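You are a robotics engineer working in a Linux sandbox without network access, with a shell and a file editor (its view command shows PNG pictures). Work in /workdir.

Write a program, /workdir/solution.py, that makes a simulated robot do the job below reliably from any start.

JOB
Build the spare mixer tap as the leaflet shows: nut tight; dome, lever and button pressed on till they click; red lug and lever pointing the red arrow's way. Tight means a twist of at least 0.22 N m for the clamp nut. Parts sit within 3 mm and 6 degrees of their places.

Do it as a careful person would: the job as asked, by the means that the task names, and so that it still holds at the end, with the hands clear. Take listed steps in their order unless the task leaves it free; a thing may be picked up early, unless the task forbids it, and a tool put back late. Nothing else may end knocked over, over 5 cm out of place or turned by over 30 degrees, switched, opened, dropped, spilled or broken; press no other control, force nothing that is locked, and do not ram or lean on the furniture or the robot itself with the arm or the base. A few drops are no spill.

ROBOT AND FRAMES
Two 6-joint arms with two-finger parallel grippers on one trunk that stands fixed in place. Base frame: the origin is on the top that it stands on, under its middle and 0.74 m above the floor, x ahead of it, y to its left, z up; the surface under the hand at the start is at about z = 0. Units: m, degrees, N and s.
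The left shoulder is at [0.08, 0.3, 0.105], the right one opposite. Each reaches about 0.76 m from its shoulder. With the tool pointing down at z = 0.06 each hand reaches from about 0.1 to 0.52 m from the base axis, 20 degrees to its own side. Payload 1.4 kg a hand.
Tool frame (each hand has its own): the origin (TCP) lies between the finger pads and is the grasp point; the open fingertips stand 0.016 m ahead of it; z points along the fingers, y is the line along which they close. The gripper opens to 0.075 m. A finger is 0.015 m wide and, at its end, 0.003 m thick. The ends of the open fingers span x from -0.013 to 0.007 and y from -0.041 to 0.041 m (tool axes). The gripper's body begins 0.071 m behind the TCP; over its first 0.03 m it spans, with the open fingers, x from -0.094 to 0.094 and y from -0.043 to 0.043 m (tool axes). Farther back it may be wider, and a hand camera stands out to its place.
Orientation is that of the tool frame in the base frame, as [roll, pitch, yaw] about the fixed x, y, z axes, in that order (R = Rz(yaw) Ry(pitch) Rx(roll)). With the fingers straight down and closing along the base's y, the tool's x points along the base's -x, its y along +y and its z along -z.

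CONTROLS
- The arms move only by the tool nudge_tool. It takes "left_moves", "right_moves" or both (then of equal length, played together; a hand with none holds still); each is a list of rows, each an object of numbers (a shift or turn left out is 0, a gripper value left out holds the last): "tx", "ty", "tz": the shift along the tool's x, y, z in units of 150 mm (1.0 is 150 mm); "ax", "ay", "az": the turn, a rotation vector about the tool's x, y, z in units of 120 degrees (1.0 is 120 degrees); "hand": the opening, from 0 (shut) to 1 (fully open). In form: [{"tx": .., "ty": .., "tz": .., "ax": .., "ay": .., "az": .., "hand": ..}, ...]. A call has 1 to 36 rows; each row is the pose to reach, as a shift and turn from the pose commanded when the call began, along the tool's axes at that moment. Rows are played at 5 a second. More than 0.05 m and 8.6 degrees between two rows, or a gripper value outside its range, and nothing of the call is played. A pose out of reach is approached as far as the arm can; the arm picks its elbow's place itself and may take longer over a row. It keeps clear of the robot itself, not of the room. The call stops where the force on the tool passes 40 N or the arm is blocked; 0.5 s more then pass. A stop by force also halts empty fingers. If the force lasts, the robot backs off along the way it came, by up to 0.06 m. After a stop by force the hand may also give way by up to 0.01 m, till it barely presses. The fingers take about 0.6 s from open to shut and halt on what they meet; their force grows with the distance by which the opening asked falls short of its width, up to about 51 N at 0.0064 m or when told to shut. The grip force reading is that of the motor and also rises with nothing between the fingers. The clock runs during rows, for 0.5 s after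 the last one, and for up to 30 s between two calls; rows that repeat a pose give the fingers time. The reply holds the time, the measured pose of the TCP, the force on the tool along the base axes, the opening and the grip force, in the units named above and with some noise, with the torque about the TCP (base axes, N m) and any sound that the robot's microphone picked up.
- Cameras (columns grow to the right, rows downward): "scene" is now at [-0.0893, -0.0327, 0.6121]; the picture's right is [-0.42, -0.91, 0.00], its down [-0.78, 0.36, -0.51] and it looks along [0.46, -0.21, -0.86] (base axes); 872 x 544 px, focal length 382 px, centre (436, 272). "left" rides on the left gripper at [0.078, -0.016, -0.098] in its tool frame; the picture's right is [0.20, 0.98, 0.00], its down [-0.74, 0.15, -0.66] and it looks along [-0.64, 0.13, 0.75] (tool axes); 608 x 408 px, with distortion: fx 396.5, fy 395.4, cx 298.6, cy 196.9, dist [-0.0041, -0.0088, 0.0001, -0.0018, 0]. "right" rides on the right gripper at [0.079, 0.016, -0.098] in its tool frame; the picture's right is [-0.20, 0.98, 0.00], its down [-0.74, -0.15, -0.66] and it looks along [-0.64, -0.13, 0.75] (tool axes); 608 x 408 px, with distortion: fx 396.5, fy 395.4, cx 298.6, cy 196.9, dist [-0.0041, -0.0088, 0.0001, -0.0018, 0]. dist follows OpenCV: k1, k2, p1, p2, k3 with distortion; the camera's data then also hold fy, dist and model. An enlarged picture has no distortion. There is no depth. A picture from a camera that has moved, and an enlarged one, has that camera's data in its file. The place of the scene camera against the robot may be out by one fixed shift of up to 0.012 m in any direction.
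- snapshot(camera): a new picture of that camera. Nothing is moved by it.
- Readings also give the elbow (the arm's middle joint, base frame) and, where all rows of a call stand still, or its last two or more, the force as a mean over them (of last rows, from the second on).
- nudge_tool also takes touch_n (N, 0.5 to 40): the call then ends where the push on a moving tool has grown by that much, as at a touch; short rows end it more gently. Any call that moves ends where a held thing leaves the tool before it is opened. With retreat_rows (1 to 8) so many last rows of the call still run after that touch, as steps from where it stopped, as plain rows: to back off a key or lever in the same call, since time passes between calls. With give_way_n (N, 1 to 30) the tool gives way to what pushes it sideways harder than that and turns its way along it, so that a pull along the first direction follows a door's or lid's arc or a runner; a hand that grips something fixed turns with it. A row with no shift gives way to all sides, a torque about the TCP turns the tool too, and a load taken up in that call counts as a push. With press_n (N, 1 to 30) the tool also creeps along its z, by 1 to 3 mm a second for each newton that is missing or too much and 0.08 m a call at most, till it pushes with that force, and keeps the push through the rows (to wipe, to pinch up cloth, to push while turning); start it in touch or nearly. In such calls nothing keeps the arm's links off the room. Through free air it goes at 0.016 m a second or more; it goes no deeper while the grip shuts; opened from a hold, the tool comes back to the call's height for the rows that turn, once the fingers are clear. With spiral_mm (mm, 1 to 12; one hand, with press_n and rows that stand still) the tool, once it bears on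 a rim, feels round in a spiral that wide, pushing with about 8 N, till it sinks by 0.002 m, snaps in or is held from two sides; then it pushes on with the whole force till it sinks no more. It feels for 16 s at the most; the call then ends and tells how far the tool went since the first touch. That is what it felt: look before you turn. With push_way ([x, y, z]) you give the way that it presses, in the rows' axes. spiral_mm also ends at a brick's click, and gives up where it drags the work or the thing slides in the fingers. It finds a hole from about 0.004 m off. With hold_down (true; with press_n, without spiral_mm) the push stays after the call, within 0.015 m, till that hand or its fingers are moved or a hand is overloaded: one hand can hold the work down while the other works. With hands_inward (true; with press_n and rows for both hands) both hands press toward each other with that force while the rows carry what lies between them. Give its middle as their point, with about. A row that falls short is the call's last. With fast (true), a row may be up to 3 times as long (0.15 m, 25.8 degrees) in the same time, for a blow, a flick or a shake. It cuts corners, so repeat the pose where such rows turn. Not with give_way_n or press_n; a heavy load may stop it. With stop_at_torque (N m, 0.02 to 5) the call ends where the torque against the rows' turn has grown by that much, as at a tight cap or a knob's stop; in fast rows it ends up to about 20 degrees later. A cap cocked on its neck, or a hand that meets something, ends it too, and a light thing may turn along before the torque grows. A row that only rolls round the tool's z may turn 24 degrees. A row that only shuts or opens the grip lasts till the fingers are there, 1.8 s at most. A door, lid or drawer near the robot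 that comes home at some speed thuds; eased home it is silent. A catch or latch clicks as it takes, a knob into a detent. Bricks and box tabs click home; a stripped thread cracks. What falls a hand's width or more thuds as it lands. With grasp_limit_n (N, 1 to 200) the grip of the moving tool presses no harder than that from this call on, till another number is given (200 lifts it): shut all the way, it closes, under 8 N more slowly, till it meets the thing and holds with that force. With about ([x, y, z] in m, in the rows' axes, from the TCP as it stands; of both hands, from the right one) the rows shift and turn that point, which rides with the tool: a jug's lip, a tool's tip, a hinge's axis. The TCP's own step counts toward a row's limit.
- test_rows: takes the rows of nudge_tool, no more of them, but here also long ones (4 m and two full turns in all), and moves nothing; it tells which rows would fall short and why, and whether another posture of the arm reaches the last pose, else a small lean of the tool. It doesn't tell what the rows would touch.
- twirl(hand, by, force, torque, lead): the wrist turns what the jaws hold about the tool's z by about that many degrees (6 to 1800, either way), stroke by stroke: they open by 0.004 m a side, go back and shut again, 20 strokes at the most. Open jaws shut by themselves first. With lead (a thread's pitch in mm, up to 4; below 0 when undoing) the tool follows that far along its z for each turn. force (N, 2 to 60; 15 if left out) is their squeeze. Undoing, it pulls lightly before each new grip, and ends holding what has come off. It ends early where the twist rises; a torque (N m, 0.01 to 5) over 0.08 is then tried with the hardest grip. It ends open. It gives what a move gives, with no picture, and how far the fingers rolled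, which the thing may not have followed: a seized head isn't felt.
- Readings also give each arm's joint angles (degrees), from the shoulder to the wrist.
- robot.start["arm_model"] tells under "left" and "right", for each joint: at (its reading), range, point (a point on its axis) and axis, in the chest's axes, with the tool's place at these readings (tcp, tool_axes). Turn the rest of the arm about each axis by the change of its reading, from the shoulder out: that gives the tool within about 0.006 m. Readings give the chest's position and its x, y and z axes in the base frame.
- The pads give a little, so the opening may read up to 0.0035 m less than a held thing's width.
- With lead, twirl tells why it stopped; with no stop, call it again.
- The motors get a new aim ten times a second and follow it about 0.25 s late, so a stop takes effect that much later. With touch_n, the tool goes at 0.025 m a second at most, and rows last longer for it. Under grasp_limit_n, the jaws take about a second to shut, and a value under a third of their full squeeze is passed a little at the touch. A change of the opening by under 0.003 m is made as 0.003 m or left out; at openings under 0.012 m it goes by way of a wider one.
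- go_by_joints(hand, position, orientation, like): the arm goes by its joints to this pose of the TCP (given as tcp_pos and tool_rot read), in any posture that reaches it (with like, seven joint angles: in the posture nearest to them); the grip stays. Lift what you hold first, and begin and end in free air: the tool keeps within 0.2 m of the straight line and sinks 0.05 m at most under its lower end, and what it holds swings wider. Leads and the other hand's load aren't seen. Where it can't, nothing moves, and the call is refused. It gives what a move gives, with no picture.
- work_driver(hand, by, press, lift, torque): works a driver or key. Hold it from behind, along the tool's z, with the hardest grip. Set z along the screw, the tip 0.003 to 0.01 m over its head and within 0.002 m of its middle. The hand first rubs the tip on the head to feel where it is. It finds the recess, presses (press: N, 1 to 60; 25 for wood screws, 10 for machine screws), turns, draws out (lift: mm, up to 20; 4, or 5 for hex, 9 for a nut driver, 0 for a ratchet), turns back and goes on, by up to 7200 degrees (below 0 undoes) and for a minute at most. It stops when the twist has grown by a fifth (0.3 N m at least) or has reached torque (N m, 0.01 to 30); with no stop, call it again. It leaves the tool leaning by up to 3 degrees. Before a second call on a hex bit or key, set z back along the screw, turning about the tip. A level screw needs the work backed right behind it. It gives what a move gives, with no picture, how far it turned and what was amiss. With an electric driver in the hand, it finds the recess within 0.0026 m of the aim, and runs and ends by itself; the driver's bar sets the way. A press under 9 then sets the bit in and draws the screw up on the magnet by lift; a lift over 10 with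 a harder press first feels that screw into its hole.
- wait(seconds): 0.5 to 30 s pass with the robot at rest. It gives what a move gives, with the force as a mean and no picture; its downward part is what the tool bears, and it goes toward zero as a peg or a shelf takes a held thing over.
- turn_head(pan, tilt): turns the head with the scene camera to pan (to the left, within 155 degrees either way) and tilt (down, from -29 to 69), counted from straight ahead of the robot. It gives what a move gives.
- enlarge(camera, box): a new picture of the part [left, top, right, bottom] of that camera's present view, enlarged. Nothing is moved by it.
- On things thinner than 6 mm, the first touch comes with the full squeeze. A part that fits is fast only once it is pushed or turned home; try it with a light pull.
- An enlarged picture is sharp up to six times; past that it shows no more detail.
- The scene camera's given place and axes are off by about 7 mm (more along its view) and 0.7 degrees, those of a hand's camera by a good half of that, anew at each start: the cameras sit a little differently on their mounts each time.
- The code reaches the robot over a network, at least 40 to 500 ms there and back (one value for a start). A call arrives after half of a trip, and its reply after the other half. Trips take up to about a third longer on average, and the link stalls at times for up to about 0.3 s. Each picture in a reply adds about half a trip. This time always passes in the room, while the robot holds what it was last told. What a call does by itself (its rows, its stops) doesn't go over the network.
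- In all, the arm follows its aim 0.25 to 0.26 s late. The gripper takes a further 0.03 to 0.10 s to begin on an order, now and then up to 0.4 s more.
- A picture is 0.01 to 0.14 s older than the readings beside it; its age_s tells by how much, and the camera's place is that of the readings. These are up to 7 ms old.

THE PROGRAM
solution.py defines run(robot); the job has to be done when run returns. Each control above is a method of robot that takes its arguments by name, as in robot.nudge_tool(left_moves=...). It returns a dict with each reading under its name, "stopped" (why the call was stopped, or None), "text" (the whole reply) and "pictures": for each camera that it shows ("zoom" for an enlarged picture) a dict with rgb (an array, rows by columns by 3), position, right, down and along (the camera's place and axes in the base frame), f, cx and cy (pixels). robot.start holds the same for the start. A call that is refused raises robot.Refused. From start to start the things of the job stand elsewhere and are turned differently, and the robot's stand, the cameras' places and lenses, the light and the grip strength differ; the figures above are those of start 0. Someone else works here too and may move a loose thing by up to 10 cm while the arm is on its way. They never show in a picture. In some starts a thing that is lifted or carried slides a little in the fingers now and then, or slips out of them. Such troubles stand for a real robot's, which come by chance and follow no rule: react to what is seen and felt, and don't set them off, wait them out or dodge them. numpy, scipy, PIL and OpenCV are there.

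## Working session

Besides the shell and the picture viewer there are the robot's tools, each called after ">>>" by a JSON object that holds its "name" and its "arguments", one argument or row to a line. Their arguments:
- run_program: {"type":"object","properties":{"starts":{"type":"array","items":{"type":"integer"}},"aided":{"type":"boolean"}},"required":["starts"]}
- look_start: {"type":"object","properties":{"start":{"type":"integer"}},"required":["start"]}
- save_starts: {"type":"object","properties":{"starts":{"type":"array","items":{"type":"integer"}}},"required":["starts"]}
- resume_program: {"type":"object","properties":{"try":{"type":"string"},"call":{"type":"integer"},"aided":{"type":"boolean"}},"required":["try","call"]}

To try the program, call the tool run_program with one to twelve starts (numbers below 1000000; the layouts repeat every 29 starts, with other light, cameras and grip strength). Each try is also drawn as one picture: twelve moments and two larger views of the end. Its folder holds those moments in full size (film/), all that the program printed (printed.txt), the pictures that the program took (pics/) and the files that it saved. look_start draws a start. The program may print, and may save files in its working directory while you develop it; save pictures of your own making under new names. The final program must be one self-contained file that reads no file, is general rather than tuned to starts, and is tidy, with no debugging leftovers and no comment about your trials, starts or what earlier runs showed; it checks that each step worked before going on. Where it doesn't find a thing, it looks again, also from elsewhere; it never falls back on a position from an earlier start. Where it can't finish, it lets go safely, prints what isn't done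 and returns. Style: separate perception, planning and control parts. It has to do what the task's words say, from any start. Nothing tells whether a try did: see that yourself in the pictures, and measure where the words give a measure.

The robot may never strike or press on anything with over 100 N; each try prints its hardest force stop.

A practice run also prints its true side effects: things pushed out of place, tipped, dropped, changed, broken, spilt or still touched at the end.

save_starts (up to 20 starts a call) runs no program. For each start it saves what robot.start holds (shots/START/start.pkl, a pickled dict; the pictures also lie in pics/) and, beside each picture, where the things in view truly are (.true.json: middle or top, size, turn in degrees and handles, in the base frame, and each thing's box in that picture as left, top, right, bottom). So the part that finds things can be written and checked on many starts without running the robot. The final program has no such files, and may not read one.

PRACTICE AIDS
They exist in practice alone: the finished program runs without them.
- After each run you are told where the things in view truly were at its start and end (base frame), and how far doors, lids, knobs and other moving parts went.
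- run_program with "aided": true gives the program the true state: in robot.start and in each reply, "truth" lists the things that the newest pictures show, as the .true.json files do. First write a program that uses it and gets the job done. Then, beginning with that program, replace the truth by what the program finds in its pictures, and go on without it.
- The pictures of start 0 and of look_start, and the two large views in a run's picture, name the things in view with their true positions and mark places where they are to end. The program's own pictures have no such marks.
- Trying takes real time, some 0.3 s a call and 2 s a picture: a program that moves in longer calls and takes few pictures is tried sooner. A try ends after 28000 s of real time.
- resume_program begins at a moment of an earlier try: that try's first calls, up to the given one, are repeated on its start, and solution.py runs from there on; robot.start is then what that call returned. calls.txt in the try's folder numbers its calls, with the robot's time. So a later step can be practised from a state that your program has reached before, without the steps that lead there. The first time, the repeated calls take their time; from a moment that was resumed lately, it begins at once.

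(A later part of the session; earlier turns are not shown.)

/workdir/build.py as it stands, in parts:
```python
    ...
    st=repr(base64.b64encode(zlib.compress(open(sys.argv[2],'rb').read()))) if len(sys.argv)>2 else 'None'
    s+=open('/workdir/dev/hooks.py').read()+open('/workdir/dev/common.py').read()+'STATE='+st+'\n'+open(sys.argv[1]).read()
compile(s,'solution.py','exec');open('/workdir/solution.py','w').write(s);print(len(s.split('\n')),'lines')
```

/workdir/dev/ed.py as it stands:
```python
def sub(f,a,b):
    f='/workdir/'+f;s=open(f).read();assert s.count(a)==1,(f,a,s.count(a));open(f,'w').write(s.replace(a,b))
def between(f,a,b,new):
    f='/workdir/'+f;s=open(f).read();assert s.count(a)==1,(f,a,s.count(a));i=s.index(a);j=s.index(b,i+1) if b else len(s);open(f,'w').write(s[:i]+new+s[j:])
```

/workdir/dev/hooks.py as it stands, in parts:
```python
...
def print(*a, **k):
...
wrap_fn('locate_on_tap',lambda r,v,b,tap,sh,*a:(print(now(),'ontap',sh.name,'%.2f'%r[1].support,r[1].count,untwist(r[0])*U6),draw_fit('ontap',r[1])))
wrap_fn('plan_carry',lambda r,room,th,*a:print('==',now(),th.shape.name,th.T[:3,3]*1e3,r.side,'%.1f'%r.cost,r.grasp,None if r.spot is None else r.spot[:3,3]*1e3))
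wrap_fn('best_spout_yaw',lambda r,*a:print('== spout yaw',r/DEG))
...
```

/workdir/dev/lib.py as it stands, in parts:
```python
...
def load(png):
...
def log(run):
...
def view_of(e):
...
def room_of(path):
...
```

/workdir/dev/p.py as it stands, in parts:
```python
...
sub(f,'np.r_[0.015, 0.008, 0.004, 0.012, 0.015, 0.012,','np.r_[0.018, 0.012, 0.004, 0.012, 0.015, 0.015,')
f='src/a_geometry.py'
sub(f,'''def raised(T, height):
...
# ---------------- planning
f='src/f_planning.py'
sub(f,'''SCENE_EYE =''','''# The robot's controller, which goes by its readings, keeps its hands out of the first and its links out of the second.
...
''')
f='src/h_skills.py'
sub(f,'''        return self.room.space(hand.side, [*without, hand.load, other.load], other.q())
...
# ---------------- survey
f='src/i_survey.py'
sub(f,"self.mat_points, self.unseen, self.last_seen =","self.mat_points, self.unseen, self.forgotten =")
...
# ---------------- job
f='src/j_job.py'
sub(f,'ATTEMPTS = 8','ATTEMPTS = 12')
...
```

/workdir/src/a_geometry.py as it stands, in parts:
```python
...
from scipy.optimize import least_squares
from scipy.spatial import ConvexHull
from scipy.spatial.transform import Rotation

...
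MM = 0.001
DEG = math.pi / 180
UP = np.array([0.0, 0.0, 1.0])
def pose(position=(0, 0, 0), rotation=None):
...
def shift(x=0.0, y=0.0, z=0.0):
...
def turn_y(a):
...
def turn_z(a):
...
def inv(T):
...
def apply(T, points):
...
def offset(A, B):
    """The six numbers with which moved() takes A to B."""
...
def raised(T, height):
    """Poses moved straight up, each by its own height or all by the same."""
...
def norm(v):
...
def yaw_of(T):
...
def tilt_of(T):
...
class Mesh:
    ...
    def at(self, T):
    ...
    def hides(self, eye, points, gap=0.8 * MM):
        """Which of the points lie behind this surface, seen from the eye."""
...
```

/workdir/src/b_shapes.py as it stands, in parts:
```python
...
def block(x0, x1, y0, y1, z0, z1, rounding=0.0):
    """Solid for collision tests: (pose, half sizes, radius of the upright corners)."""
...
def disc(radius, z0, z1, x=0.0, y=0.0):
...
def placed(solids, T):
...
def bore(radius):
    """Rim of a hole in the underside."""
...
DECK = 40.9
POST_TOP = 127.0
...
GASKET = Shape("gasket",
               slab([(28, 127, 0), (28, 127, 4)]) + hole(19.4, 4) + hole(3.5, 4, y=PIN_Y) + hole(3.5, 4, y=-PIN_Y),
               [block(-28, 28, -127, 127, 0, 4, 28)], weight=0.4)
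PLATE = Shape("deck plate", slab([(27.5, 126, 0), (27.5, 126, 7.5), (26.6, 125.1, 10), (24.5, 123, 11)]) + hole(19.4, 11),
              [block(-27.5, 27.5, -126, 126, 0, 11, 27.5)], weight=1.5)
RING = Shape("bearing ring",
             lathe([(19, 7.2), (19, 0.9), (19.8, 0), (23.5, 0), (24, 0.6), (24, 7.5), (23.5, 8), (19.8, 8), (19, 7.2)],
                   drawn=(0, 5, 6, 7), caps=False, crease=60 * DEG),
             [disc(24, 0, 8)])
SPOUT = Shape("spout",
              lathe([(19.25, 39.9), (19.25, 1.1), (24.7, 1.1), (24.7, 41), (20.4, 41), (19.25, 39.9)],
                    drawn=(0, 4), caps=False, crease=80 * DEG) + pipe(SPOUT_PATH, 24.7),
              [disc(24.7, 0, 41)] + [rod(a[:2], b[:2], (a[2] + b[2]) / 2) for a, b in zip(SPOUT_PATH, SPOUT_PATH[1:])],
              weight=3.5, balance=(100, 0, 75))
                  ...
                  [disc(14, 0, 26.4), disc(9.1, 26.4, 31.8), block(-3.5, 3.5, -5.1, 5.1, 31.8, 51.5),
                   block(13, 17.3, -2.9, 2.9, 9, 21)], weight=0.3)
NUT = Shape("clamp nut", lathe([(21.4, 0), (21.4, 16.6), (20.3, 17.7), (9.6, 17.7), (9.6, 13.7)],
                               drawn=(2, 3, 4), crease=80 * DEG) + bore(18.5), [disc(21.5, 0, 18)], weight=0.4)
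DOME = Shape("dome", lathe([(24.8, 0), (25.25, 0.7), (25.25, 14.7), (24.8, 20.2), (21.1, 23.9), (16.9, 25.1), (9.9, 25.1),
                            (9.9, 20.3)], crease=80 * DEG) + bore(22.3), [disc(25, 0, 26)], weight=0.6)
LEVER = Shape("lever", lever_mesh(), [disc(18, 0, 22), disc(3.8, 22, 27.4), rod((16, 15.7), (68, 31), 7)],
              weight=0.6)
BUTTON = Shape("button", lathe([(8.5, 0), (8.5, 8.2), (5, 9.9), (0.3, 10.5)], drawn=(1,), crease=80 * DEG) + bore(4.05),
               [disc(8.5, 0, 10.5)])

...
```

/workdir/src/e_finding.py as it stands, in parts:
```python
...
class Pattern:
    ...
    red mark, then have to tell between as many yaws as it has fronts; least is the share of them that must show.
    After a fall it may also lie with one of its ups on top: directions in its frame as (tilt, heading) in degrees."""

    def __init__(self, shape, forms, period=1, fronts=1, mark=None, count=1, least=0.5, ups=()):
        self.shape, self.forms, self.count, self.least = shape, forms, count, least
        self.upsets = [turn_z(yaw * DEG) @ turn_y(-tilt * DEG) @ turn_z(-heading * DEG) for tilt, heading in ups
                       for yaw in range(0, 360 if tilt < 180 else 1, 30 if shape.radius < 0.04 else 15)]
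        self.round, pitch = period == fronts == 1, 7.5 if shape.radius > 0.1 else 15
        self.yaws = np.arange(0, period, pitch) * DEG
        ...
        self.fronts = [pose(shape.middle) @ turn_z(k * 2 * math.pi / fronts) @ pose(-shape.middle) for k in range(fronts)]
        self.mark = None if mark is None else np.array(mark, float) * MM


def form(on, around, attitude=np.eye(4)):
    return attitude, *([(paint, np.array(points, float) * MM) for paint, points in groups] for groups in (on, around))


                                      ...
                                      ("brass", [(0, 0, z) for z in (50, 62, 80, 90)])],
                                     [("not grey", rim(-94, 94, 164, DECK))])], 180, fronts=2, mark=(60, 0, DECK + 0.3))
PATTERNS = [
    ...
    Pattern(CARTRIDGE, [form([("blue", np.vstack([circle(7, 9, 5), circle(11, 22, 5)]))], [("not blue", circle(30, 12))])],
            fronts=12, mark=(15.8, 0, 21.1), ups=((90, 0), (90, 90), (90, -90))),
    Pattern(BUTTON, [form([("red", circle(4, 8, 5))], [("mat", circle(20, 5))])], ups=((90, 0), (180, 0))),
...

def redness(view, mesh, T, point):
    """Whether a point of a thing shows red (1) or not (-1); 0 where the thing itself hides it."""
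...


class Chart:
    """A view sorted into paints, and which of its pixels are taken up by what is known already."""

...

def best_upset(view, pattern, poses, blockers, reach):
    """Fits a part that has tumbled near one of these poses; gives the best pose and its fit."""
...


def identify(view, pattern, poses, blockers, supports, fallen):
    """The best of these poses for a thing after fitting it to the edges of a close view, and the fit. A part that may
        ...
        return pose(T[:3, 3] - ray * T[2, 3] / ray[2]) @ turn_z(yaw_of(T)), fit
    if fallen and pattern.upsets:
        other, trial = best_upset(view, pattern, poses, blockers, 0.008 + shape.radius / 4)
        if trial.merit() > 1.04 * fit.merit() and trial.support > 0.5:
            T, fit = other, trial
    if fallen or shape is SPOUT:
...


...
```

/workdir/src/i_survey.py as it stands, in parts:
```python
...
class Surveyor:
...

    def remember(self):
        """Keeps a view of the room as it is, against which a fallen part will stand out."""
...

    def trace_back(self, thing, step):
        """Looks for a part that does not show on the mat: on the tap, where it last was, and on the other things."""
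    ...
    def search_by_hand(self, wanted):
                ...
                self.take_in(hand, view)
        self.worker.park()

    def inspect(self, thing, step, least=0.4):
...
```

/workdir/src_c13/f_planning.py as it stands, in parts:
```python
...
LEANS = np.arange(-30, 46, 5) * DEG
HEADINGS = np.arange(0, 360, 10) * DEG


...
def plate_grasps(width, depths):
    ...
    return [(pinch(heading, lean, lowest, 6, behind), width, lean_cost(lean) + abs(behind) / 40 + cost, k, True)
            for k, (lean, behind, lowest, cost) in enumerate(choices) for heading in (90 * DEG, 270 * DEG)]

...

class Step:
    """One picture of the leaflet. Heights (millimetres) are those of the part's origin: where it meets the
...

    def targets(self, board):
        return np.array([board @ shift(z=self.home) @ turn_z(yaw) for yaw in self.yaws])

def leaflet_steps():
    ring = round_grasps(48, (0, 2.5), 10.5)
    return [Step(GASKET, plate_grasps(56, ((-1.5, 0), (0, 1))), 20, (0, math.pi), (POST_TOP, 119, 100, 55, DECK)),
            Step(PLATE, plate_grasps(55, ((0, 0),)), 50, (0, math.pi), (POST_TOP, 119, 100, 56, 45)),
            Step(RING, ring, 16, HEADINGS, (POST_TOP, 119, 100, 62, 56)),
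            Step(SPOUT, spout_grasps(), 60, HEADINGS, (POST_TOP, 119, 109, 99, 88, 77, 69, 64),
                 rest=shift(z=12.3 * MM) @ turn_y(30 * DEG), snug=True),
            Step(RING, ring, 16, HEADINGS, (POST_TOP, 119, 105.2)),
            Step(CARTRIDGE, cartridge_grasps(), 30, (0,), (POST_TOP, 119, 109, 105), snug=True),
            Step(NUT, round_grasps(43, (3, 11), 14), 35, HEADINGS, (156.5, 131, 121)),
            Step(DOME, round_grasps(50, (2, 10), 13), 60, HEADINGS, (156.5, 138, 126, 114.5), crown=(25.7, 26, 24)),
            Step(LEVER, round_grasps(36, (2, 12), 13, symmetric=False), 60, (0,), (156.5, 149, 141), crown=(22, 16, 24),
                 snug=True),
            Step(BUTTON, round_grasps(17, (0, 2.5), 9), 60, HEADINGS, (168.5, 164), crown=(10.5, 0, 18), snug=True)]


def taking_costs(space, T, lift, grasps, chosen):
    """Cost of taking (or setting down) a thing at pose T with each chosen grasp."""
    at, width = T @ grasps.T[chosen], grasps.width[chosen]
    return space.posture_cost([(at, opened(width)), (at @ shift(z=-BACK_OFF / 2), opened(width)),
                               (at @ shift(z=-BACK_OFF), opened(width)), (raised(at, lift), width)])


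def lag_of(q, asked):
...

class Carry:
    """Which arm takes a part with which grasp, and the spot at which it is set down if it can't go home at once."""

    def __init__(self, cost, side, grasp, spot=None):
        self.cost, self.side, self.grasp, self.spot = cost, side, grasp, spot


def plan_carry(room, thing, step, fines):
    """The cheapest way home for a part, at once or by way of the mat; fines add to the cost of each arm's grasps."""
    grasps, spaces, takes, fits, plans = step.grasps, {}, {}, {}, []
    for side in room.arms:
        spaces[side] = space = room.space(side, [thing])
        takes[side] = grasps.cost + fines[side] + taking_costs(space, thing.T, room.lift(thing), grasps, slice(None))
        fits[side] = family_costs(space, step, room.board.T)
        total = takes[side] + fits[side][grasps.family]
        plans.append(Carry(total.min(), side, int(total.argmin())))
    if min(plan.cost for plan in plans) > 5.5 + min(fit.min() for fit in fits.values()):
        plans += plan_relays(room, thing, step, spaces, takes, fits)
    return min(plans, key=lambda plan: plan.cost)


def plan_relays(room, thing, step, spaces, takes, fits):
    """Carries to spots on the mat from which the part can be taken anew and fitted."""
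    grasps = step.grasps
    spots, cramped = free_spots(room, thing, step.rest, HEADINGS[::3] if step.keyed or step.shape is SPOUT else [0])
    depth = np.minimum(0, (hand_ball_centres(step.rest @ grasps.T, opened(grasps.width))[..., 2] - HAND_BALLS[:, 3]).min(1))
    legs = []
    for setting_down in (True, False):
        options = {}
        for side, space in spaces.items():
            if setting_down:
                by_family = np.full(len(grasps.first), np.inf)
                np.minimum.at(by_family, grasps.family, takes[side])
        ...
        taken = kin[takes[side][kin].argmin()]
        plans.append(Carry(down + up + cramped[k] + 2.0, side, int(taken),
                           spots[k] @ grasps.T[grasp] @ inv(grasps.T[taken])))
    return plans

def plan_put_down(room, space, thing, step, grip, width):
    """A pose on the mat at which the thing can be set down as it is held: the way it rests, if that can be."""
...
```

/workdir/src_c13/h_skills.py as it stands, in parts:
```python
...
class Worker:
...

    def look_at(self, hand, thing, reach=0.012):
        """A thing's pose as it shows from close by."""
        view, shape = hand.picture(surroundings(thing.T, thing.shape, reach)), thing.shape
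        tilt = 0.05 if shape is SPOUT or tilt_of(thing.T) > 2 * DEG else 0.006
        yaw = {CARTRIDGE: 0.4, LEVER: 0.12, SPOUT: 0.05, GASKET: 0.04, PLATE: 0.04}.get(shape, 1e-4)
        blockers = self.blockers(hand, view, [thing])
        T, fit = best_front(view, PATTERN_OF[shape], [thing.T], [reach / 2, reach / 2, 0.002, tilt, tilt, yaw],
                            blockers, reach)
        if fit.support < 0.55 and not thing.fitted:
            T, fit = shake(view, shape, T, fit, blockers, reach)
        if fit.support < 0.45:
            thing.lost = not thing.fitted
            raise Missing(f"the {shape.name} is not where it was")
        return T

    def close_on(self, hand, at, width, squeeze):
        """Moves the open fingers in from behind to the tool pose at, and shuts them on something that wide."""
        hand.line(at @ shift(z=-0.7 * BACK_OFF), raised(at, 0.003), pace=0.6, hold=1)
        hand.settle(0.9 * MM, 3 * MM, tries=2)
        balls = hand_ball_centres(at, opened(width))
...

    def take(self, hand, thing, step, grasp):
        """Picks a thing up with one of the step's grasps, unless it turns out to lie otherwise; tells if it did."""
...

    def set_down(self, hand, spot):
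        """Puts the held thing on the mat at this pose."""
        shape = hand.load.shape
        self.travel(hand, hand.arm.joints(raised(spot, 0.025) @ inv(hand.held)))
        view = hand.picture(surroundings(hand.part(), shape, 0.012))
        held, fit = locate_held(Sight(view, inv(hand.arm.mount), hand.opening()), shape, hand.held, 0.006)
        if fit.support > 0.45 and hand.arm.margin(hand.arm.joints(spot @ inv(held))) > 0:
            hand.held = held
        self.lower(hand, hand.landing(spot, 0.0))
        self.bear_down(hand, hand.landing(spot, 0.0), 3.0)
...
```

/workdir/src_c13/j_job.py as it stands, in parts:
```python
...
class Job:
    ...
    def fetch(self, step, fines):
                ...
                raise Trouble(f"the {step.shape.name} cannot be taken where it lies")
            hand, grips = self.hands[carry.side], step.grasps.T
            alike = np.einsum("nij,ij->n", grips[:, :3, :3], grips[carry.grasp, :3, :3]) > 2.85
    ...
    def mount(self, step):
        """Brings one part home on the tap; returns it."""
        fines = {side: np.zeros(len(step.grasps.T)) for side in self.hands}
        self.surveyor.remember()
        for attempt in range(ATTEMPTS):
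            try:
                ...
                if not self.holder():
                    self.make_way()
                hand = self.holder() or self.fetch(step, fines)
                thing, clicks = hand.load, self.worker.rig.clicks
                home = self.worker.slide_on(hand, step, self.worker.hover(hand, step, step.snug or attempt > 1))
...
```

View /tmp/a.png

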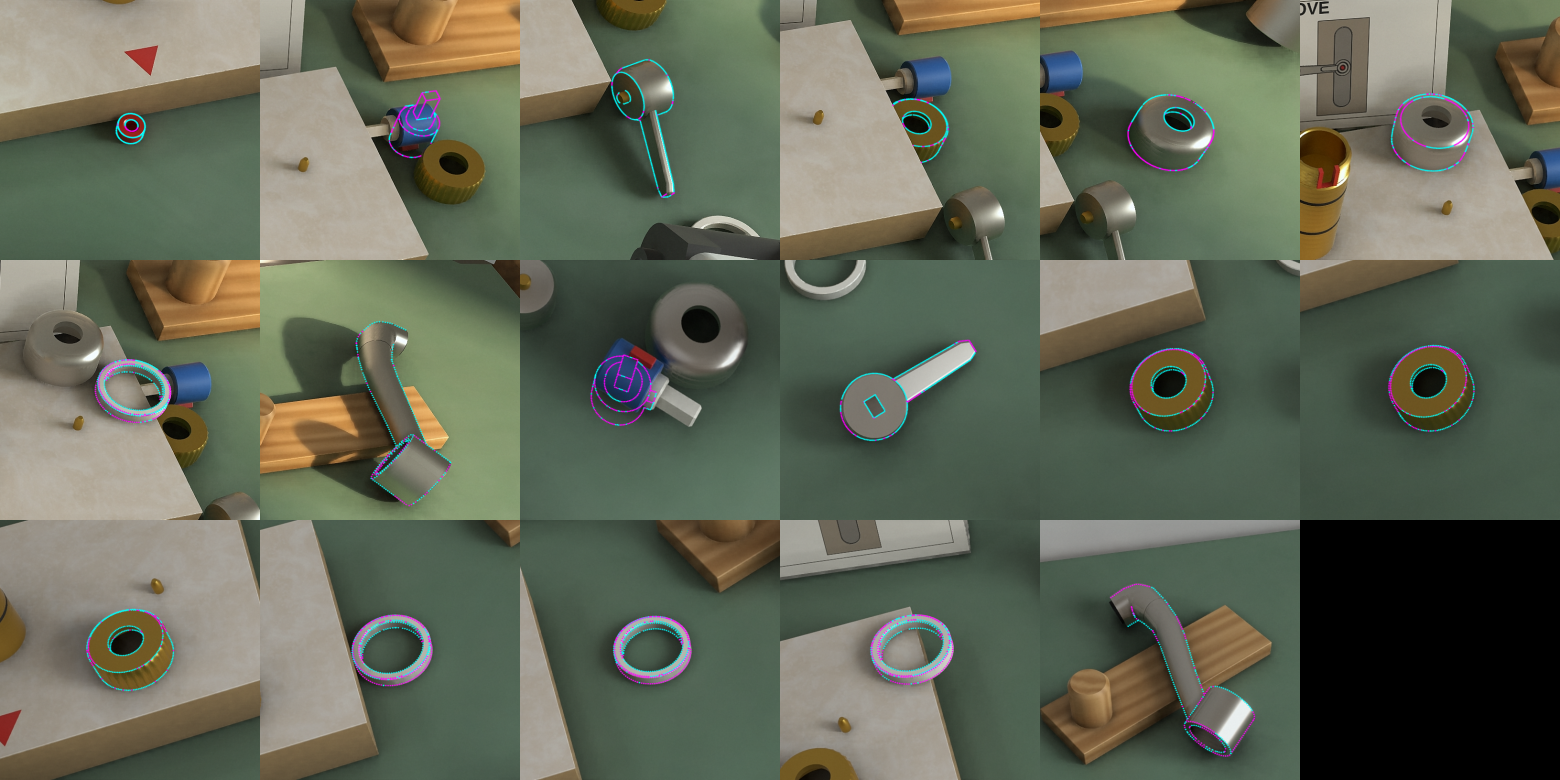

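```bash
cd /workdir; cat > /tmp/e1.py <<'EOF'
import sys; sys.path.insert(0,'dev')
from ed import *
sub('src/a_geometry.py','from scipy.spatial import ConvexHull\n','')
f='src/b_shapes.py'
sub(f,'9, 21)], weight=0.3)','9, 21)], weight=0.3, balance=(0, 0, 14))')
sub(f,'''+ bore(18.5), [disc(21.5, 0, 18)], weight=0.4)''','''+ bore(18.5),
            [disc(21.5, 0, 18)], weight=0.4, balance=(0, 0, 10))''')
sub(f,'''+ bore(22.3), [disc(25, 0, 26)], weight=0.6)''','''+ bore(22.3),
             [disc(25, 0, 26)], weight=0.6, balance=(0, 0, 14))''')
sub(f,'''              weight=0.6)''','''              weight=0.6, balance=(6, 0, 13))''')
sub(f,'''[disc(8.5, 0, 10.5)])''','''[disc(8.5, 0, 10.5)], balance=(0, 0, 5))''')
sub(f,'''[disc(24, 0, 8)])''','''[disc(24, 0, 8)], balance=(0, 0, 4))''')
f='src/e_finding.py'
between(f,'    After a fall it may','        self.round, pitch','''    After a fall it may also lie with one of its ups on top: directions in its frame as (tilt, heading) in degrees."""

    def __init__(self, shape, forms, period=1, fronts=1, mark=None, count=1, least=0.5, ups=()):
        self.shape, self.forms, self.count, self.least = shape, forms, count, least
        self.lies = [turn_z(yaw * DEG) @ turn_y(-tilt * DEG) @ turn_z(-heading * DEG) for tilt, heading in ((0, 0), *ups)
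                     for yaw in range(0, 360 if tilt % 180 else period, 30 if shape.radius < 0.04 else 15)]
''')
between(f,'def best_upset','def identify','''def best_lie(view, pattern, poses, blockers, reach):
    """Fits a part that has tumbled to near one of these poses, on the mat or on the board; gives the best pose
    and its fit."""
    shape, balance = pattern.shape, pose(pattern.shape.balance)
    mesh, spread = shape.mesh.at(inv(balance)), [reach, reach, 0.008, 0.05, 0.05, 0.2]
    places = {T[2, 3] > DECK * MM - 0.005: pose(apply(T, shape.balance)) for T in reversed(poses)}.values()
    T, fit = max((locate(view, mesh, place @ lie, spread, blockers, reach) for place in places for lie in pattern.lies),
                 key=lambda found: found[1].merit() * (1.04 if tilt_of(found[0]) < 20 * DEG else 1))
    if pattern.mark is None:
        return T @ inv(balance), fit
    return best_front(view, pattern, [T @ inv(balance)], [0.002] * 3 + [0.1] * 3, blockers, 0.003)


''')
sub(f,'''    if fallen and pattern.upsets:
        other, trial = best_upset(view, pattern, poses, blockers, 0.008 + shape.radius / 4)
        if trial.merit() > 1.04 * fit.merit() and trial.support > 0.5:
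''','''    if fallen:
        other, trial = best_lie(view, pattern, poses, blockers, 0.009 + shape.radius / 4)
        if trial.merit() > 1.04 * fit.merit():
''')
EOF
python /tmp/e1.py; cd dev; python fa1.py 025_start0 025_start1 | grep -v "nut\|ring"; python - <<'EOF'
from lib import *
L={e['n']:e for e in log('025_start1')}
a=np.array(Image.open('/tmp/a.png')); im=view_of(L[66]).rgb; b=view_of(L[65]).rgb
row=np.hstack([a[:260,260:520],a[:260,1300:1560],a[260:520,520:780],cv2.resize(im,(416,260)),cv2.resize(b,(416,260))])
Image.fromarray(row).save('/tmp/a.png')
EOF
```

```text
t0 button 180 [(0, 0.94), (0, 1.01)] -> tilt 179 sup 0.89 n 212 err [0.2 1.  0.6] 1s
t0 cartridge 90 [(0, 0.96), (0, 1.02)] -> tilt 90 sup 0.86 n 241 err [-0.6 -1.1 -0. ] 7s
t0 lever 90 [(0, 0.88), (0, 0.91)] -> tilt 90 sup 0.92 n 344 err [-1.   0.4  0. ] 13s
t0 dome 0 [(0, 0.92), (0, 0.92)] -> tilt 0 sup 0.85 n 307 err [-0.7 -0.  -0.6] 1s
t0 dome 0 [None, (1, 0.76)] -> tilt 0 sup 0.83 n 293 err [-0.2  0.1 -0.5] 2s
t0 spout 75 [(0, 0.88), (0, 0.85)] -> tilt 76 sup 0.76 n 222 err [-0.1 -0.5 -0.2] 14s
t1 button 0 [None, None] NOT FOUND
t1 cartridge 90 [(0, 0.98), (0, 1.02)] -> tilt 90 sup 0.68 n 232 err [-1.5  1.7 -0.4] 8s
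t1 lever 155 [(0, 0.99), (0, 1.0)] -> tilt 156 sup 0.93 n 313 err [-0.7  0.5  2.2] 14s
t1 spout 74 [(0, 0.97), (0, 0.96)] -> tilt 74 sup 0.76 n 240 err [-0.7 -1.   1.3] 17s
```

View /tmp/a.png

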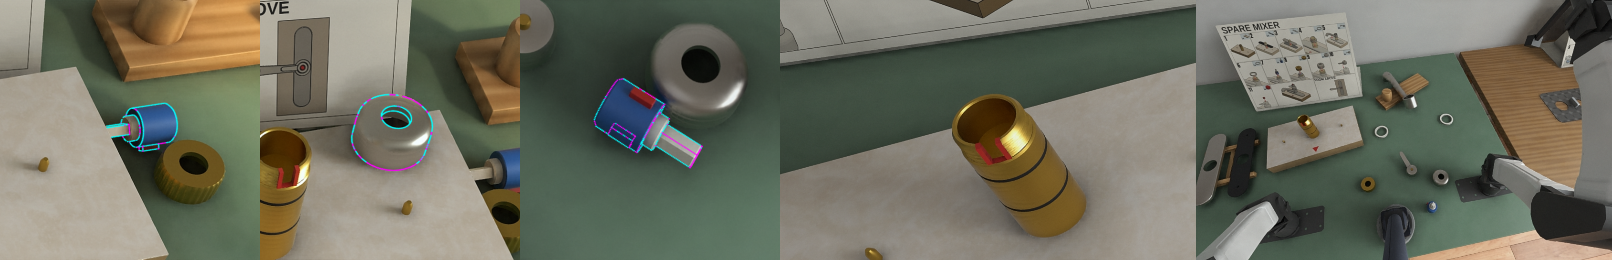

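```bash
cd /workdir; cat > /tmp/e1.py <<'EOF'
import sys; sys.path.insert(0,'dev')
from ed import *
f='src/e_finding.py'
between(f,'def redness','class Chart','''def redness(view, mesh, T, points):
    """Whether one of some points of a thing shows red (1) or none does (-1); 0 where the thing itself hides them."""
    uv = view.project(apply(T, points))
    shown = uv[view.inside(uv) & ~mesh.hides(apply(inv(T), view.T[:3, 3]), points)]
    return max((1 if tints(cv2.getRectSubPix(view.rgb, (5, 5), tuple(map(float, pixel))), 0.3)[..., 2].mean() < -0.2
                else -1 for pixel in shown), default=0)


''')
sub(f,'mark=(60, 0, DECK + 0.3))','mark=[(60, 0, DECK + 0.3)])')
sub(f,'mark=(15.8, 0, 21.1), ups','mark=[(15.8, 0, 21.1), (16.9, 0, 16)], ups')
f='src/f_planning.py'
between(f,'class Step:','    def targets','''def pickups(frame, width, past, headings=HEADINGS):
    """Grasps for a part that lies upset: they close across a frame's z at these headings, come from all round and
    reach that far past its origin."""
    return [(frame @ tool_axes(heading, lean * DEG) @ pose(past * MM * UP - FINGERTIP), width, 0.0, 0, False)
            for heading in headings for lean in range(0, 360, 15)]


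class Step:
    """One picture of the leaflet. Heights (millimetres) are those of the part's origin: where it meets the
    tap, where it has been led onto each narrow place, and where it comes to rest. A part that clicks on has
    a crown: the height of its top, the gap between the fingertips that press on it and the force that it may take.
    A snug one has to be lined up from two sides."""

    def __init__(self, shape, grasps, squeeze, yaws, heights, rest=np.eye(4), crown=None, snug=False, upset=None):
        self.shape, self.grasps, self.squeeze, self.snug = shape, Grasps(shape, grasps), squeeze, snug
        self.pickups = Grasps(shape, upset) if upset else self.grasps
        self.yaws, self.rest, self.crown = np.array(yaws), rest, crown
        self.entry, *self.stages, self.home = np.array(heights) * MM
        self.keyed = len(yaws) < 3

''')
between(f,'def leaflet_steps','def taking_costs','''def leaflet_steps():
    ring, any_ring = round_grasps(48, (0, 2.5), 10.5), pickups(shift(z=4 * MM), 48, 4)
    handle = shift(48 * MM, 0, 25.4 * MM) @ turn_y(73.2 * DEG)
    any_lever = (pickups(shift(z=9 * MM), 36, 6) + pickups(handle, 13.3, 3, (0, math.pi))
                 + pickups(handle, 4.6, 5, (90 * DEG, 270 * DEG)))
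    return [Step(GASKET, plate_grasps(56, ((-1.5, 0), (0, 1))), 20, (0, math.pi), (POST_TOP, 119, 100, 55, DECK)),
            Step(PLATE, plate_grasps(55, ((0, 0),)), 50, (0, math.pi), (POST_TOP, 119, 100, 56, 45)),
            Step(RING, ring, 16, HEADINGS, (POST_TOP, 119, 100, 62, 56), upset=any_ring),
            Step(SPOUT, spout_grasps(), 60, HEADINGS, (POST_TOP, 119, 109, 99, 88, 77, 69, 64),
                 rest=shift(z=12.3 * MM) @ turn_y(30 * DEG), snug=True),
            Step(RING, ring, 16, HEADINGS, (POST_TOP, 119, 105.2), upset=any_ring),
            Step(CARTRIDGE, cartridge_grasps(), 30, (0,), (POST_TOP, 119, 109, 105), snug=True,
                 upset=pickups(shift(z=12 * MM), 28, 7)),
            Step(NUT, round_grasps(43, (3, 11), 14), 35, HEADINGS, (156.5, 131, 121), upset=pickups(shift(z=7 * MM), 43, 6)),
            Step(DOME, round_grasps(50, (2, 10), 13), 60, HEADINGS, (156.5, 138, 126, 114.5), crown=(25.7, 26, 24),
                 upset=pickups(shift(z=8 * MM), 50, 7)),
            Step(LEVER, round_grasps(36, (2, 12), 13, symmetric=False), 60, (0,), (156.5, 149, 141), crown=(22, 16, 24),
                 snug=True, upset=any_lever),
            Step(BUTTON, round_grasps(17, (0, 2.5), 9), 60, HEADINGS, (168.5, 164), crown=(10.5, 0, 18), snug=True,
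                 upset=pickups(shift(z=2.5 * MM), 17, 3))]


''')
between(f,'class Carry:','def plan_relays','''class Carry:
    """Which arm takes a part with which of some grasps; if it can't go home like that, the spot at which it is
    set down, or else that it is handed over."""

    def __init__(self, cost, side, grasps, index, spot=None, handed=False):
        self.cost, self.side, self.spot, self.handed = cost, side, spot, handed
        self.grip, self.width = grasps.T[index], grasps.width[index]


def fined(fines, side, grasps):
    """What each grasp costs an arm, with the fines (side, grip, amount) for like ones that did not work."""
    return grasps.cost + sum(amount * (np.einsum("nij,ij->n", grasps.T[:, :3, :3], grip[:3, :3]) > 2.85)
                             for arm, grip, amount in fines if arm == side)


def plan_carry(room, thing, step, fines):
    """The cheapest way home for a part: at once, by way of the mat, or from hand to hand."""
    grasps, spaces, takes, fits, plans = step.grasps, {}, {}, {}, []
    for side in room.arms:
        spaces[side] = space = room.space(side, [thing])
        takes[side] = fined(fines, side, grasps) + taking_costs(space, thing.T, room.lift(thing), grasps, slice(None))
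        fits[side] = family_costs(space, step, room.board.T)
        total = takes[side] + fits[side][grasps.family]
        plans.append(Carry(total.min(), side, grasps, total.argmin()))
    if min(plan.cost for plan in plans) > 5.5 + min(fit.min() for fit in fits.values()):
        plans += plan_relays(room, thing, step, spaces, takes, fits)
    if min(plan.cost for plan in plans) > (16 if tilt_of(thing.T) < 35 * DEG else 8):
        plans += [plan for side in room.arms for plan in plan_hand_overs(room, thing, step, side, fines)]
    return min(plans, key=lambda plan: plan.cost)


''')
sub(f,'''side, int(taken),
''','''side, grasps, taken,
''')
sub(f,'def plan_put_down(','''def hand_solids(grip, width):
    """What a hand at this pose takes up while its fingers open from that width."""
    heights, shut, wide = np.arange(-62, 16, 3.0), width / 2 / MM, opened(width) / 2 / MM
    z, backs, _, _, outers = np.array(FINGER_SECTIONS).T
    blades = [block(back, FINGER_FRONT, *sorted((side * shut, side * (wide + outer))), low, low + 3.4) for side in (-1, 1)
              for low, back, outer in zip(heights, np.interp(heights, z, backs), np.interp(heights, z, outers))]
    return placed(blades + [(pose(ball[:3]), np.full(3, ball[3]), ball[3]) for ball in HAND_BALLS[BALL_FINGER == 0]], grip)


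class Meeting:
    """Finds where in the air, and with which grasp, an arm can best take a part that the other one holds out."""

    def __init__(self, room, thing, step, side, fines):
        self.shape, self.grasps = step.shape, step.grasps
        self.taker, self.giver = (Space(room.arms[arm], room.solids([thing]), []) for arm in (side, other_side(side)))
        self.costs = fined(fines, side, step.grasps) + np.minimum(
            family_costs(room.space(side, [thing]), step, room.board.T), 5)[step.grasps.family]
        places = np.random.default_rng(0).uniform((0.2, -0.15, 0.12), (0.45, 0.15, 0.36), (3000, 3))
        self.poses = np.array([pose(place, R) @ pose(-step.shape.balance) for place, R in
                               zip(places, Rotation.random(len(places), 0).as_matrix())])
        self.heights = 6 * places[:, 2]

    def clear_grasps(self, grip, width):
        """Some of the best grasps that keep clear of a hand with this grip, and their costs."""
        T, widths, solids = self.grasps.T, self.grasps.width, hand_solids(grip, width)
        gaps = np.min([distance(solids, hand_ball_centres(T @ shift(z=-back), opening), HAND_BALLS[:, 3]) for back, opening in
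                       ((0, widths), (0, opened(widths)), (0.01, opened(widths)), (0.03, opened(widths)))], axis=0)
        tightness = np.clip(1 - gaps / np.where(BALL_FINGER != 0, 0.008, 0.035), 0, 1).max(1)
        costs = np.where(tightness < 0.75, self.costs + 4 * tightness ** 2, np.inf)
        usable = np.flatnonzero(costs < costs.min() + 2.5)
        usable = usable[::1 + len(usable) // 50]
        return usable, costs[usable]

    def plan(self, grip, width):
        """Cost, pose of the part and index of the taker's grasp, for a giver with this grip."""
        usable, costs = self.clear_grasps(grip, width)
        held = self.heights + self.giver.posture_cost([(self.poses @ grip, None),
                                                       (self.poses @ grip @ shift(z=-BACK_OFF), None)], 6 * DEG)
        poses, held = self.poses[np.isfinite(held)], held[np.isfinite(held)]
        at = poses[:, None] @ self.grasps.T[usable]
        hopes = held[:, None] + costs + self.taker.posture_cost([(at, None), (at @ shift(z=-BACK_OFF), None)], 6 * DEG)
        where, how = np.unravel_index(np.argsort(hopes, axis=None)[:min(200, np.isfinite(hopes).sum())], hopes.shape)
        if not len(where):
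            return np.inf, None, None
        gaps, balls = [self.giver.load_gap(poses[where], self.shape)], []
        for space, T in ((self.giver, poses[where] @ grip), (self.taker, at[where, how])):
            q = space.arm.joints(np.array([T, T @ shift(z=-BACK_OFF)]))
            gaps.append(space.gaps(q, FULL_OPENING).min((0, 2)))
            balls.append(space.arm.balls(q[0], FULL_OPENING)[:, len(HAND_BALLS):])
        apart_ = np.linalg.norm(balls[0][:, None] - balls[1][:, :, None], axis=3) - LINK_BALLS[:, 5] - LINK_BALLS[:, 5:]
        gap = np.min(gaps + [apart_.min((1, 2))], axis=0)
        total = np.where(gap > 0.015, hopes[where, how] + 3 * np.clip(1 - gap / 0.04, 0, 1), np.inf)
        return total.min(), poses[where[total.argmin()]], usable[how[total.argmin()]]


def plan_hand_overs(room, thing, step, side, fines):
    """Carries in which this arm takes a part however it lies and holds it out to the other one."""
    grasps = step.pickups
    at = thing.T @ grasps.T
    costs = fined(fines, side, grasps) + 3 * (1 + at[:, 2, 2]) + 6 * at[:, 2, 1] ** 2 \\
        + taking_costs(room.space(side, [thing]), thing.T, room.lift(thing), grasps, slice(None))
    usable = np.flatnonzero(costs < costs.min() + 2)
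    if not len(usable):
        return []
    meeting = Meeting(room, thing, step, other_side(side), fines)
    return [Carry(costs[k] + meeting.plan(grasps.T[k], grasps.width[k])[0] + 3, side, grasps, k, handed=True)
            for k in {costs.argmin(), *usable[::1 + len(usable) // 9]}]


def plan_put_down(''')
f='src/h_skills.py'
between(f,'    def look_at(','    def close_on','''    def look_at(self, hand, thing, reach=0.012):
        """A thing's pose as it shows from close by."""
        view, shape = hand.picture(surroundings(thing.T, thing.shape, reach)), thing.shape
        other, blockers = self.hands[other_side(hand.side)], self.blockers(hand, view, [thing])
        tilt = 0.05 if shape is SPOUT or tilt_of(thing.T) > 2 * DEG else 0.006
        yaw = {CARTRIDGE: 0.4, LEVER: 0.12, SPOUT: 0.05, GASKET: 0.04, PLATE: 0.04}.get(shape, 1e-4)
        spread = [reach / 2, reach / 2, 0.002, tilt, tilt, yaw]
        if other.load is thing or (shape is not SPOUT and tilt_of(thing.T) > 10 * DEG):
            spread = [0.004] * 3 + [0.1] * 3
            blockers.append((fingers_at(other.opening()), inv(view.T) @ other.tool()))
        T, fit = best_front(view, PATTERN_OF[shape], [thing.T], spread, blockers, reach)
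        if fit.support < 0.55 and not thing.fitted:
            T, fit = shake(view, shape, T, fit, blockers, reach)
        if fit.support < 0.45:
            thing.lost = not thing.fitted
            raise Missing(f"the {shape.name} is not where it was")
        return PATTERN_OF[shape].nearest(T, thing.T)

''')
between(f,'    def take(','    def set_down','''    def grasp(self, hand, thing, grip, width, squeeze):
        """Looks at a thing and closes on it, unless it turns out to lie otherwise than planned; tells if it did."""
        expected = thing.T
        self.travel(hand, hand.arm.joints(thing.T @ grip @ shift(z=-BACK_OFF)), opened(width))
        thing.T = self.look_at(hand, thing)
        at = thing.T @ grip
        if norm(offset(expected, thing.T)[3:]) > 15 * DEG or hand.arm.margin(hand.arm.joints(at)) < 0:
            return False
        hand.held = inv(self.close_on(hand, at, width, squeeze)) @ thing.T
        hand.held[1, 3] = inv(grip)[1, 3]
        hand.load, hand.width = thing, hand.opening()
        return True

    def take(self, hand, thing, carry, squeeze):
        """Picks a thing up as planned; tells if it could."""
        if not self.grasp(hand, thing, carry.grip, carry.width, squeeze):
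            return False
        hand.line(raised(thing.T @ carry.grip, self.room.lift(thing)), pace=0.4, hold=1)
        return True

    def let_go(self, hand):
        thing, hand.load = hand.load, None
        thing.T = hand.part()
        self.back_off(hand, hand.opening())

    def check_hold(self, hand):
        """Measures how the held thing lies in the fingers."""
        view = hand.picture(surroundings(hand.part(), hand.load.shape, 0.012))
        held, fit = locate_held(Sight(view, inv(hand.arm.mount), hand.opening()), hand.load.shape, hand.held, 0.006)
        return held if fit.support > 0.45 else hand.held

    def hand_over(self, giver, step, fines):
        """Passes what a hand holds to the other one, in a grasp that suits the step; returns that hand."""
        taker, thing = self.hands[other_side(giver.side)], giver.load
        meeting = Meeting(self.room, thing, step, taker.side, fines)
        for _ in range(3):
            giver.held = self.check_hold(giver)
            cost, T, k = meeting.plan(inv(giver.held), giver.opening())
            if not np.isfinite(cost):
                break
            self.park(but=giver)
            self.travel(giver, giver.arm.joints(T @ inv(giver.held)))
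            thing.T = giver.part()
            if self.grasp(taker, thing, step.grasps.T[k], step.grasps.width[k], step.squeeze):
                self.let_go(giver)
                self.park(but=taker)
                return taker
            giver.held = giver.held @ pose(rotation=(inv(giver.part()) @ thing.T)[:3, :3])
        raise Awkward(f"the {step.shape.name} cannot be handed over")

''')
between(f,'    def set_down','        self.lower(hand, hand.landing(spot','''    def set_down(self, hand, spot):
        """Puts the held thing on the mat at this pose."""
        self.travel(hand, hand.arm.joints(raised(spot, 0.025) @ inv(hand.held)))
        held = self.check_hold(hand)
        if hand.arm.margin(hand.arm.joints(spot @ inv(held))) > 0:
            hand.held = held
''')
f='src/e_finding.py'
sub(f,'''        self.mark = None if mark is None else np.array(mark, float) * MM
''','''        self.mark = None if mark is None else np.array(mark, float) * MM

    def nearest(self, T, expected):
        """The pose T, for a round thing turned about its axis to suit another pose."""
        return T @ turn_z(yaw_of(inv(T) @ expected)) if self.round else T
''')
f='src/j_job.py'
between(f,'''            hand, grips = self.hands[carry.side]''','''            self.worker.park()
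            self.surveyor.survey(step)''','''            hand = self.hands[carry.side]
            self.worker.park(but=hand)
            try:
                if not self.worker.take(hand, thing, carry, step.squeeze):
                    continue
            except Trouble as trouble:
                fines.append((carry.side, carry.grip, 1.0 if isinstance(trouble, Missing) else 4.0))
                raise
            if carry.spot is None:
                fines.append((carry.side, carry.grip, 0.7))
                return self.worker.hand_over(hand, step, fines) if carry.handed else hand
            self.worker.set_down(hand, carry.spot)
''')
sub(f,'''        fines = {side: np.zeros(len(step.grasps.T)) for side in self.hands}
        self.surveyor.remember()
''','''        fines = []
''')
sub(f,'''                    self.make_way()
''','''                    self.make_way()
                    self.surveyor.remember(step)
''')
f='src/i_survey.py'
between(f,'    def remember','    def trace_back','''    def remember(self, step):
        """Keeps a view of the room as it is, against which the part of this step will stand out if it falls."""
        if self.room.all(step.shape) and PATTERN_OF[step.shape] not in self.lacking():
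            self.before = self.look(AHEAD)

''')
sub('dev/hooks.py',"'%.1f'%r.cost,r.grasp,","'%.1f'%r.cost,'HANDED'*r.handed,")
EOF
python /tmp/e1.py; cat > dev/ho1.py <<'EOF'
from lib import *
import itertools
steps=leaflet_steps(); rng=np.random.default_rng(0)
print([(len(s.grasps.T),len(s.pickups.T)) for s in steps])
names={5:'cartridge',6:'clamp_nut',7:'dome',8:'lever',9:'button'}
for run in sys.argv[1:]:
  for k,nm in names.items():
    room,st=room_of(f'{run}/state_*_{nm}.pkl'); step=steps[k]; sh=step.shape; th=room.all(sh)[0]; res=[]
    lies=[l for l in PATTERN_OF[sh].lies if tilt_of(l)>.5]
    for n in range(3):
        lie=lies[-1] if n==0 and k in(6,7,9) else lies[rng.integers(len(lies))]
        lie=raised(lie,-apply(lie,sh.mesh.vertices)[:,2].min())
        spots,c=free_spots(room,th,lie,[0]); d=np.linalg.norm(spots[:,:2,3]-room.board.T[:2,3],axis=1); spots=spots[d<.3]
        th.T=spots[rng.integers(len(spots))]; t0=time.time(); c=plan_carry(room,th,step,[])
        res.append('t%.0f %s %.1f %s %.0fs'%(tilt_of(lie)/DEG,c.side[0],c.cost,'H' if c.handed else 'R' if c.spot is not None else 'D',time.time()-t0))
    print(run[-2:],nm,' | '.join(res))
EOF
cd dev; python ho1.py 024_start72 024_start75 024_start76
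```

```text
[(254, 254), (126, 126), (612, 864), (679, 679), (612, 864), (638, 584), (684, 864), (648, 864), (316, 475), (612, 864)]
72 cartridge t90 l inf D 0s | t90 l inf D 0s | t90 r 4.5 H 6s
72 clamp_nut t180 r 5.1 H 6s | t90 r 4.1 H 9s | t90 l 6.8 H 5s
72 dome t180 r 5.6 H 5s | t93 r 4.4 H 7s | t180 r 4.5 H 7s
72 lever t156 r 5.8 H 3s | t115 l inf D 0s | t90 l inf D 0s
72 button t180 l 11.5 H 3s | t90 l inf D 8s | t90 r 7.7 H 8s
75 cartridge t90 r 5.2 H 7s | t90 l inf D 0s | t90 l 5.4 H 8s
75 clamp_nut t180 l 5.1 H 5s | t90 l 5.8 D 0s | t90 l 4.9 H 3s
75 dome t180 l inf D 0s | t93 r 4.5 H 8s | t93 r 5.0 H 8s
75 lever t90 l inf D 0s | t156 r 6.3 H 3s | t156 l 5.7 H 3s
75 button t180 l inf D 1s | t90 r 8.0 H 5s | t90 l inf D 3s
76 cartridge t90 l inf D 0s | t90 l inf D 0s | t90 l inf D 0s
76 clamp_nut t180 l 5.6 H 3s | t90 r 5.0 H 6s | t90 r 5.0 H 4s
76 dome t180 r 5.0 H 6s | t93 l 9.8 H 4s | t93 r 5.2 H 9s
76 lever t115 l inf D 0s | t115 l 11.6 H 1s | t156 r 6.2 H 2s
76 button t180 l inf D 0s | t180 r 7.4 H 5s | t90 r 7.5 H 4s
```

```bash
cd /workdir; python - <<'EOF'
import sys; sys.path.insert(0,'dev')
from ed import *
sub('src/f_planning.py','upset=pickups(shift(z=12 * MM), 28, 7)),','upset=pickups(shift(z=12 * MM), 28, 7) + pickups(shift(1.7 * MM, 0, 15 * MM), 31.3, 6, ACROSS)),')
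sub('src/f_planning.py','pickups(handle, 4.6, 5, (90 * DEG, 270 * DEG)))','pickups(handle, 4.6, 5, ACROSS))')
sub('src/f_planning.py','for heading in (90 * DEG, 270 * DEG)]','for heading in ACROSS]')
sub('src/f_planning.py','HEADINGS = np.arange(0, 360, 10) * DEG\n','HEADINGS, ACROSS = np.arange(0, 360, 10) * DEG, (90 * DEG, 270 * DEG)\n')
EOF
cat > dev/ho2.py <<'EOF'
from lib import *
steps=leaflet_steps(); rng=np.random.default_rng(0)
names={5:'cartridge',6:'clamp_nut',7:'dome',8:'lever',9:'button'}
runs=sorted(glob.glob('../runs/024_*'))
for k,nm in names.items():
  tot=dict(n=0,up=0,pick=0); bad=[]
  for run in runs:
    room,st=room_of(f'{run[8:]}/state_*_{nm}.pkl'); step=steps[k]; sh=step.shape; th=room.all(sh)[0]; T0=th.T
    lies=[l for l in PATTERN_OF[sh].lies if tilt_of(l)>.5]
    for n in range(8):
        lie=lies[-1] if n%2==0 and k in(6,7,9) else lies[rng.integers(len(lies))]
        lie=raised(lie,-apply(lie,sh.mesh.vertices)[:,2].min())
        for _ in range(100):
            p=T0[:3,3]+rng.random()*(room.board.T[:3,3]-T0[:3,3])+rng.normal(0,.05,3); T=pose((p[0],p[1],0))@lie
            if distance(room.solids([th])+room.arm_feet(),apply(T,sh.skin)).min()>0 : break
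        def ok(T,g): return min((taking_costs(room.space(s,[th]),T,.025,g,slice(None))).min() for s in room.arms)
        a,b=ok(pose((p[0],p[1],0)),step.grasps),ok(T,step.pickups)
        tot['n']+=1; tot['up']+=np.isfinite(a); tot['pick']+=np.isfinite(b)
        if not np.isfinite(b): bad.append('t%.0f up%d g%.0f b%s'%(tilt_of(lie)/DEG,np.isfinite(a),1e3*distance(room.solids([th])+room.arm_feet(),apply(T,sh.skin)).min(),(apply(inv(room.board.T),T[:3,3])[:2]*1e3).round()))
  print(nm,{k:int(v) for k,v in tot.items()},'; '.join(bad[:12]))
EOF
cd dev; python ho2.py
```

```text
cartridge {'n': 96, 'up': 90, 'pick': 67} t90 up1 g50 b[202.  42.]; t90 up1 g16 b[160. -13.]; t90 up1 g50 b[145.  26.]; t90 up0 g23 b[116.  55.]; t90 up1 g1 b[ 102. -167.]; t90 up0 g50 b[163.   6.]; t90 up1 g9 b[-102.  -48.]; t90 up1 g4 b[-101.  -30.]; t90 up1 g26 b[-234.   32.]; t90 up1 g22 b[-206.   77.]; t90 up1 g31 b[-190.  127.]; t90 up1 g0 b[-86. -28.]
clamp_nut {'n': 96, 'up': 94, 'pick': 93} t90 up1 g7 b[-107.   69.]; t180 up0 g0 b[-167.  294.]; t90 up0 g11 b[107. -97.]
dome {'n': 96, 'up': 94, 'pick': 94} t93 up0 g14 b[122.  -7.]; t180 up0 g20 b[124. -54.]
lever {'n': 96, 'up': 94, 'pick': 87} t115 up1 g50 b[176.  18.]; t90 up1 g18 b[235. 152.]; t115 up1 g50 b[184.  58.]; t156 up0 g28 b[145.  18.]; t90 up1 g50 b[ -76. -255.]; t115 up0 g3 b[104. -48.]; t115 up1 g50 b[139.  41.]; t115 up1 g23 b[117.  50.]; t90 up1 g12 b[-64. 190.]
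button {'n': 96, 'up': 89, 'pick': 86} t180 up1 g4 b[-91.  39.]; t90 up1 g8 b[-95. -60.]; t90 up1 g2 b[-89.   9.]; t180 up0 g19 b[107.  14.]; t90 up0 g27 b[115. -24.]; t180 up0 g34 b[122.   6.]; t90 up1 g18 b[105.  37.]; t90 up0 g37 b[124. -23.]; t90 up1 g50 b[147.  11.]; t90 up0 g8 b[201.  23.]
```

```bash
cd /workdir/dev; cat > ho3.py <<'EOF'
from lib import *
steps=leaflet_steps()
for k in (5,8):
    g=steps[k].pickups
    import collections
    c=collections.defaultdict(list)
    for T,w in zip(g.T,g.width):
        c[(round(w*1e3),round(math.atan2(T[1,1],T[0,1])/DEG)%360)].append(round(math.atan2(-T[2,0],-T[2,2])/DEG))
    print(steps[k].shape.name,{k:len(v) for k,v in c.items()})
    for key in c:
        if key[1]%90==0 and (k==5 or key[0]<20): print(key,c[key])
EOF
python ho3.py
```

```text
cartridge {(28, 90): 24, (28, 100): 24, (28, 110): 24, (28, 120): 24, (28, 130): 24, (28, 140): 24, (28, 150): 10, (28, 160): 4, (28, 170): 4, (28, 180): 2, (28, 200): 1, (28, 210): 7, (28, 220): 24, (28, 230): 24, (28, 240): 24, (28, 250): 24, (28, 260): 24, (28, 270): 24, (28, 280): 24, (28, 290): 24, (28, 300): 24, (28, 310): 24, (28, 320): 24, (28, 330): 7, (28, 340): 1, (28, 0): 2, (28, 10): 4, (28, 20): 4, (28, 30): 10, (28, 40): 24, (28, 50): 24, (28, 60): 24, (28, 70): 24, (28, 80): 24, (31, 180): 24, (31, 0): 24}
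(28, 90) [0, 15, 30, 45, 60, 75, 90, 105, 120, 135, 150, 165, 180, -165, -150, -135, -120, -105, -90, -75, -60, -45, -30, -15]
(28, 180) [15, 180]
(28, 270) [0, 15, 30, 45, 60, 75, 90, 105, 120, 135, 150, 165, 180, -165, -150, -135, -120, -105, -90, -75, -60, -45, -30, -15]
(28, 0) [15, 180]
(31, 180) [0, 15, 30, 45, 60, 75, 90, 105, 120, 135, 150, 165, 180, -165, -150, -135, -120, -105, -90, -75, -60, -45, -30, -15]
(31, 0) [0, 15, 30, 45, 60, 75, 90, 105, 120, 135, 150, 165, 180, -165, -150, -135, -120, -105, -90, -75, -60, -45, -30, -15]
lever {(36, 90): 22, (36, 100): 23, (36, 110): 19, (36, 120): 19, (36, 130): 16, (36, 140): 15, (36, 150): 6, (36, 210): 6, (36, 220): 15, (36, 230): 17, (36, 240): 19, (36, 250): 19, (36, 260): 23, (36, 270): 23, (36, 280): 23, (36, 290): 19, (36, 300): 19, (36, 310): 17, (36, 320): 15, (36, 330): 6, (36, 30): 6, (36, 40): 15, (36, 50): 16, (36, 60): 19, (36, 70): 19, (36, 80): 23, (13, 90): 18, (13, 270): 18}
(13, 90) [-73, -58, -43, -28, -13, 2, 17, 32, 47, 62, 77, -178, -163, -148, -133, -118, -103, -88]
(13, 270) [73, 88, 103, 118, 133, 148, 163, 178, -167, -152, -137, -32, -17, -2, 13, 28, 43, 58]
```

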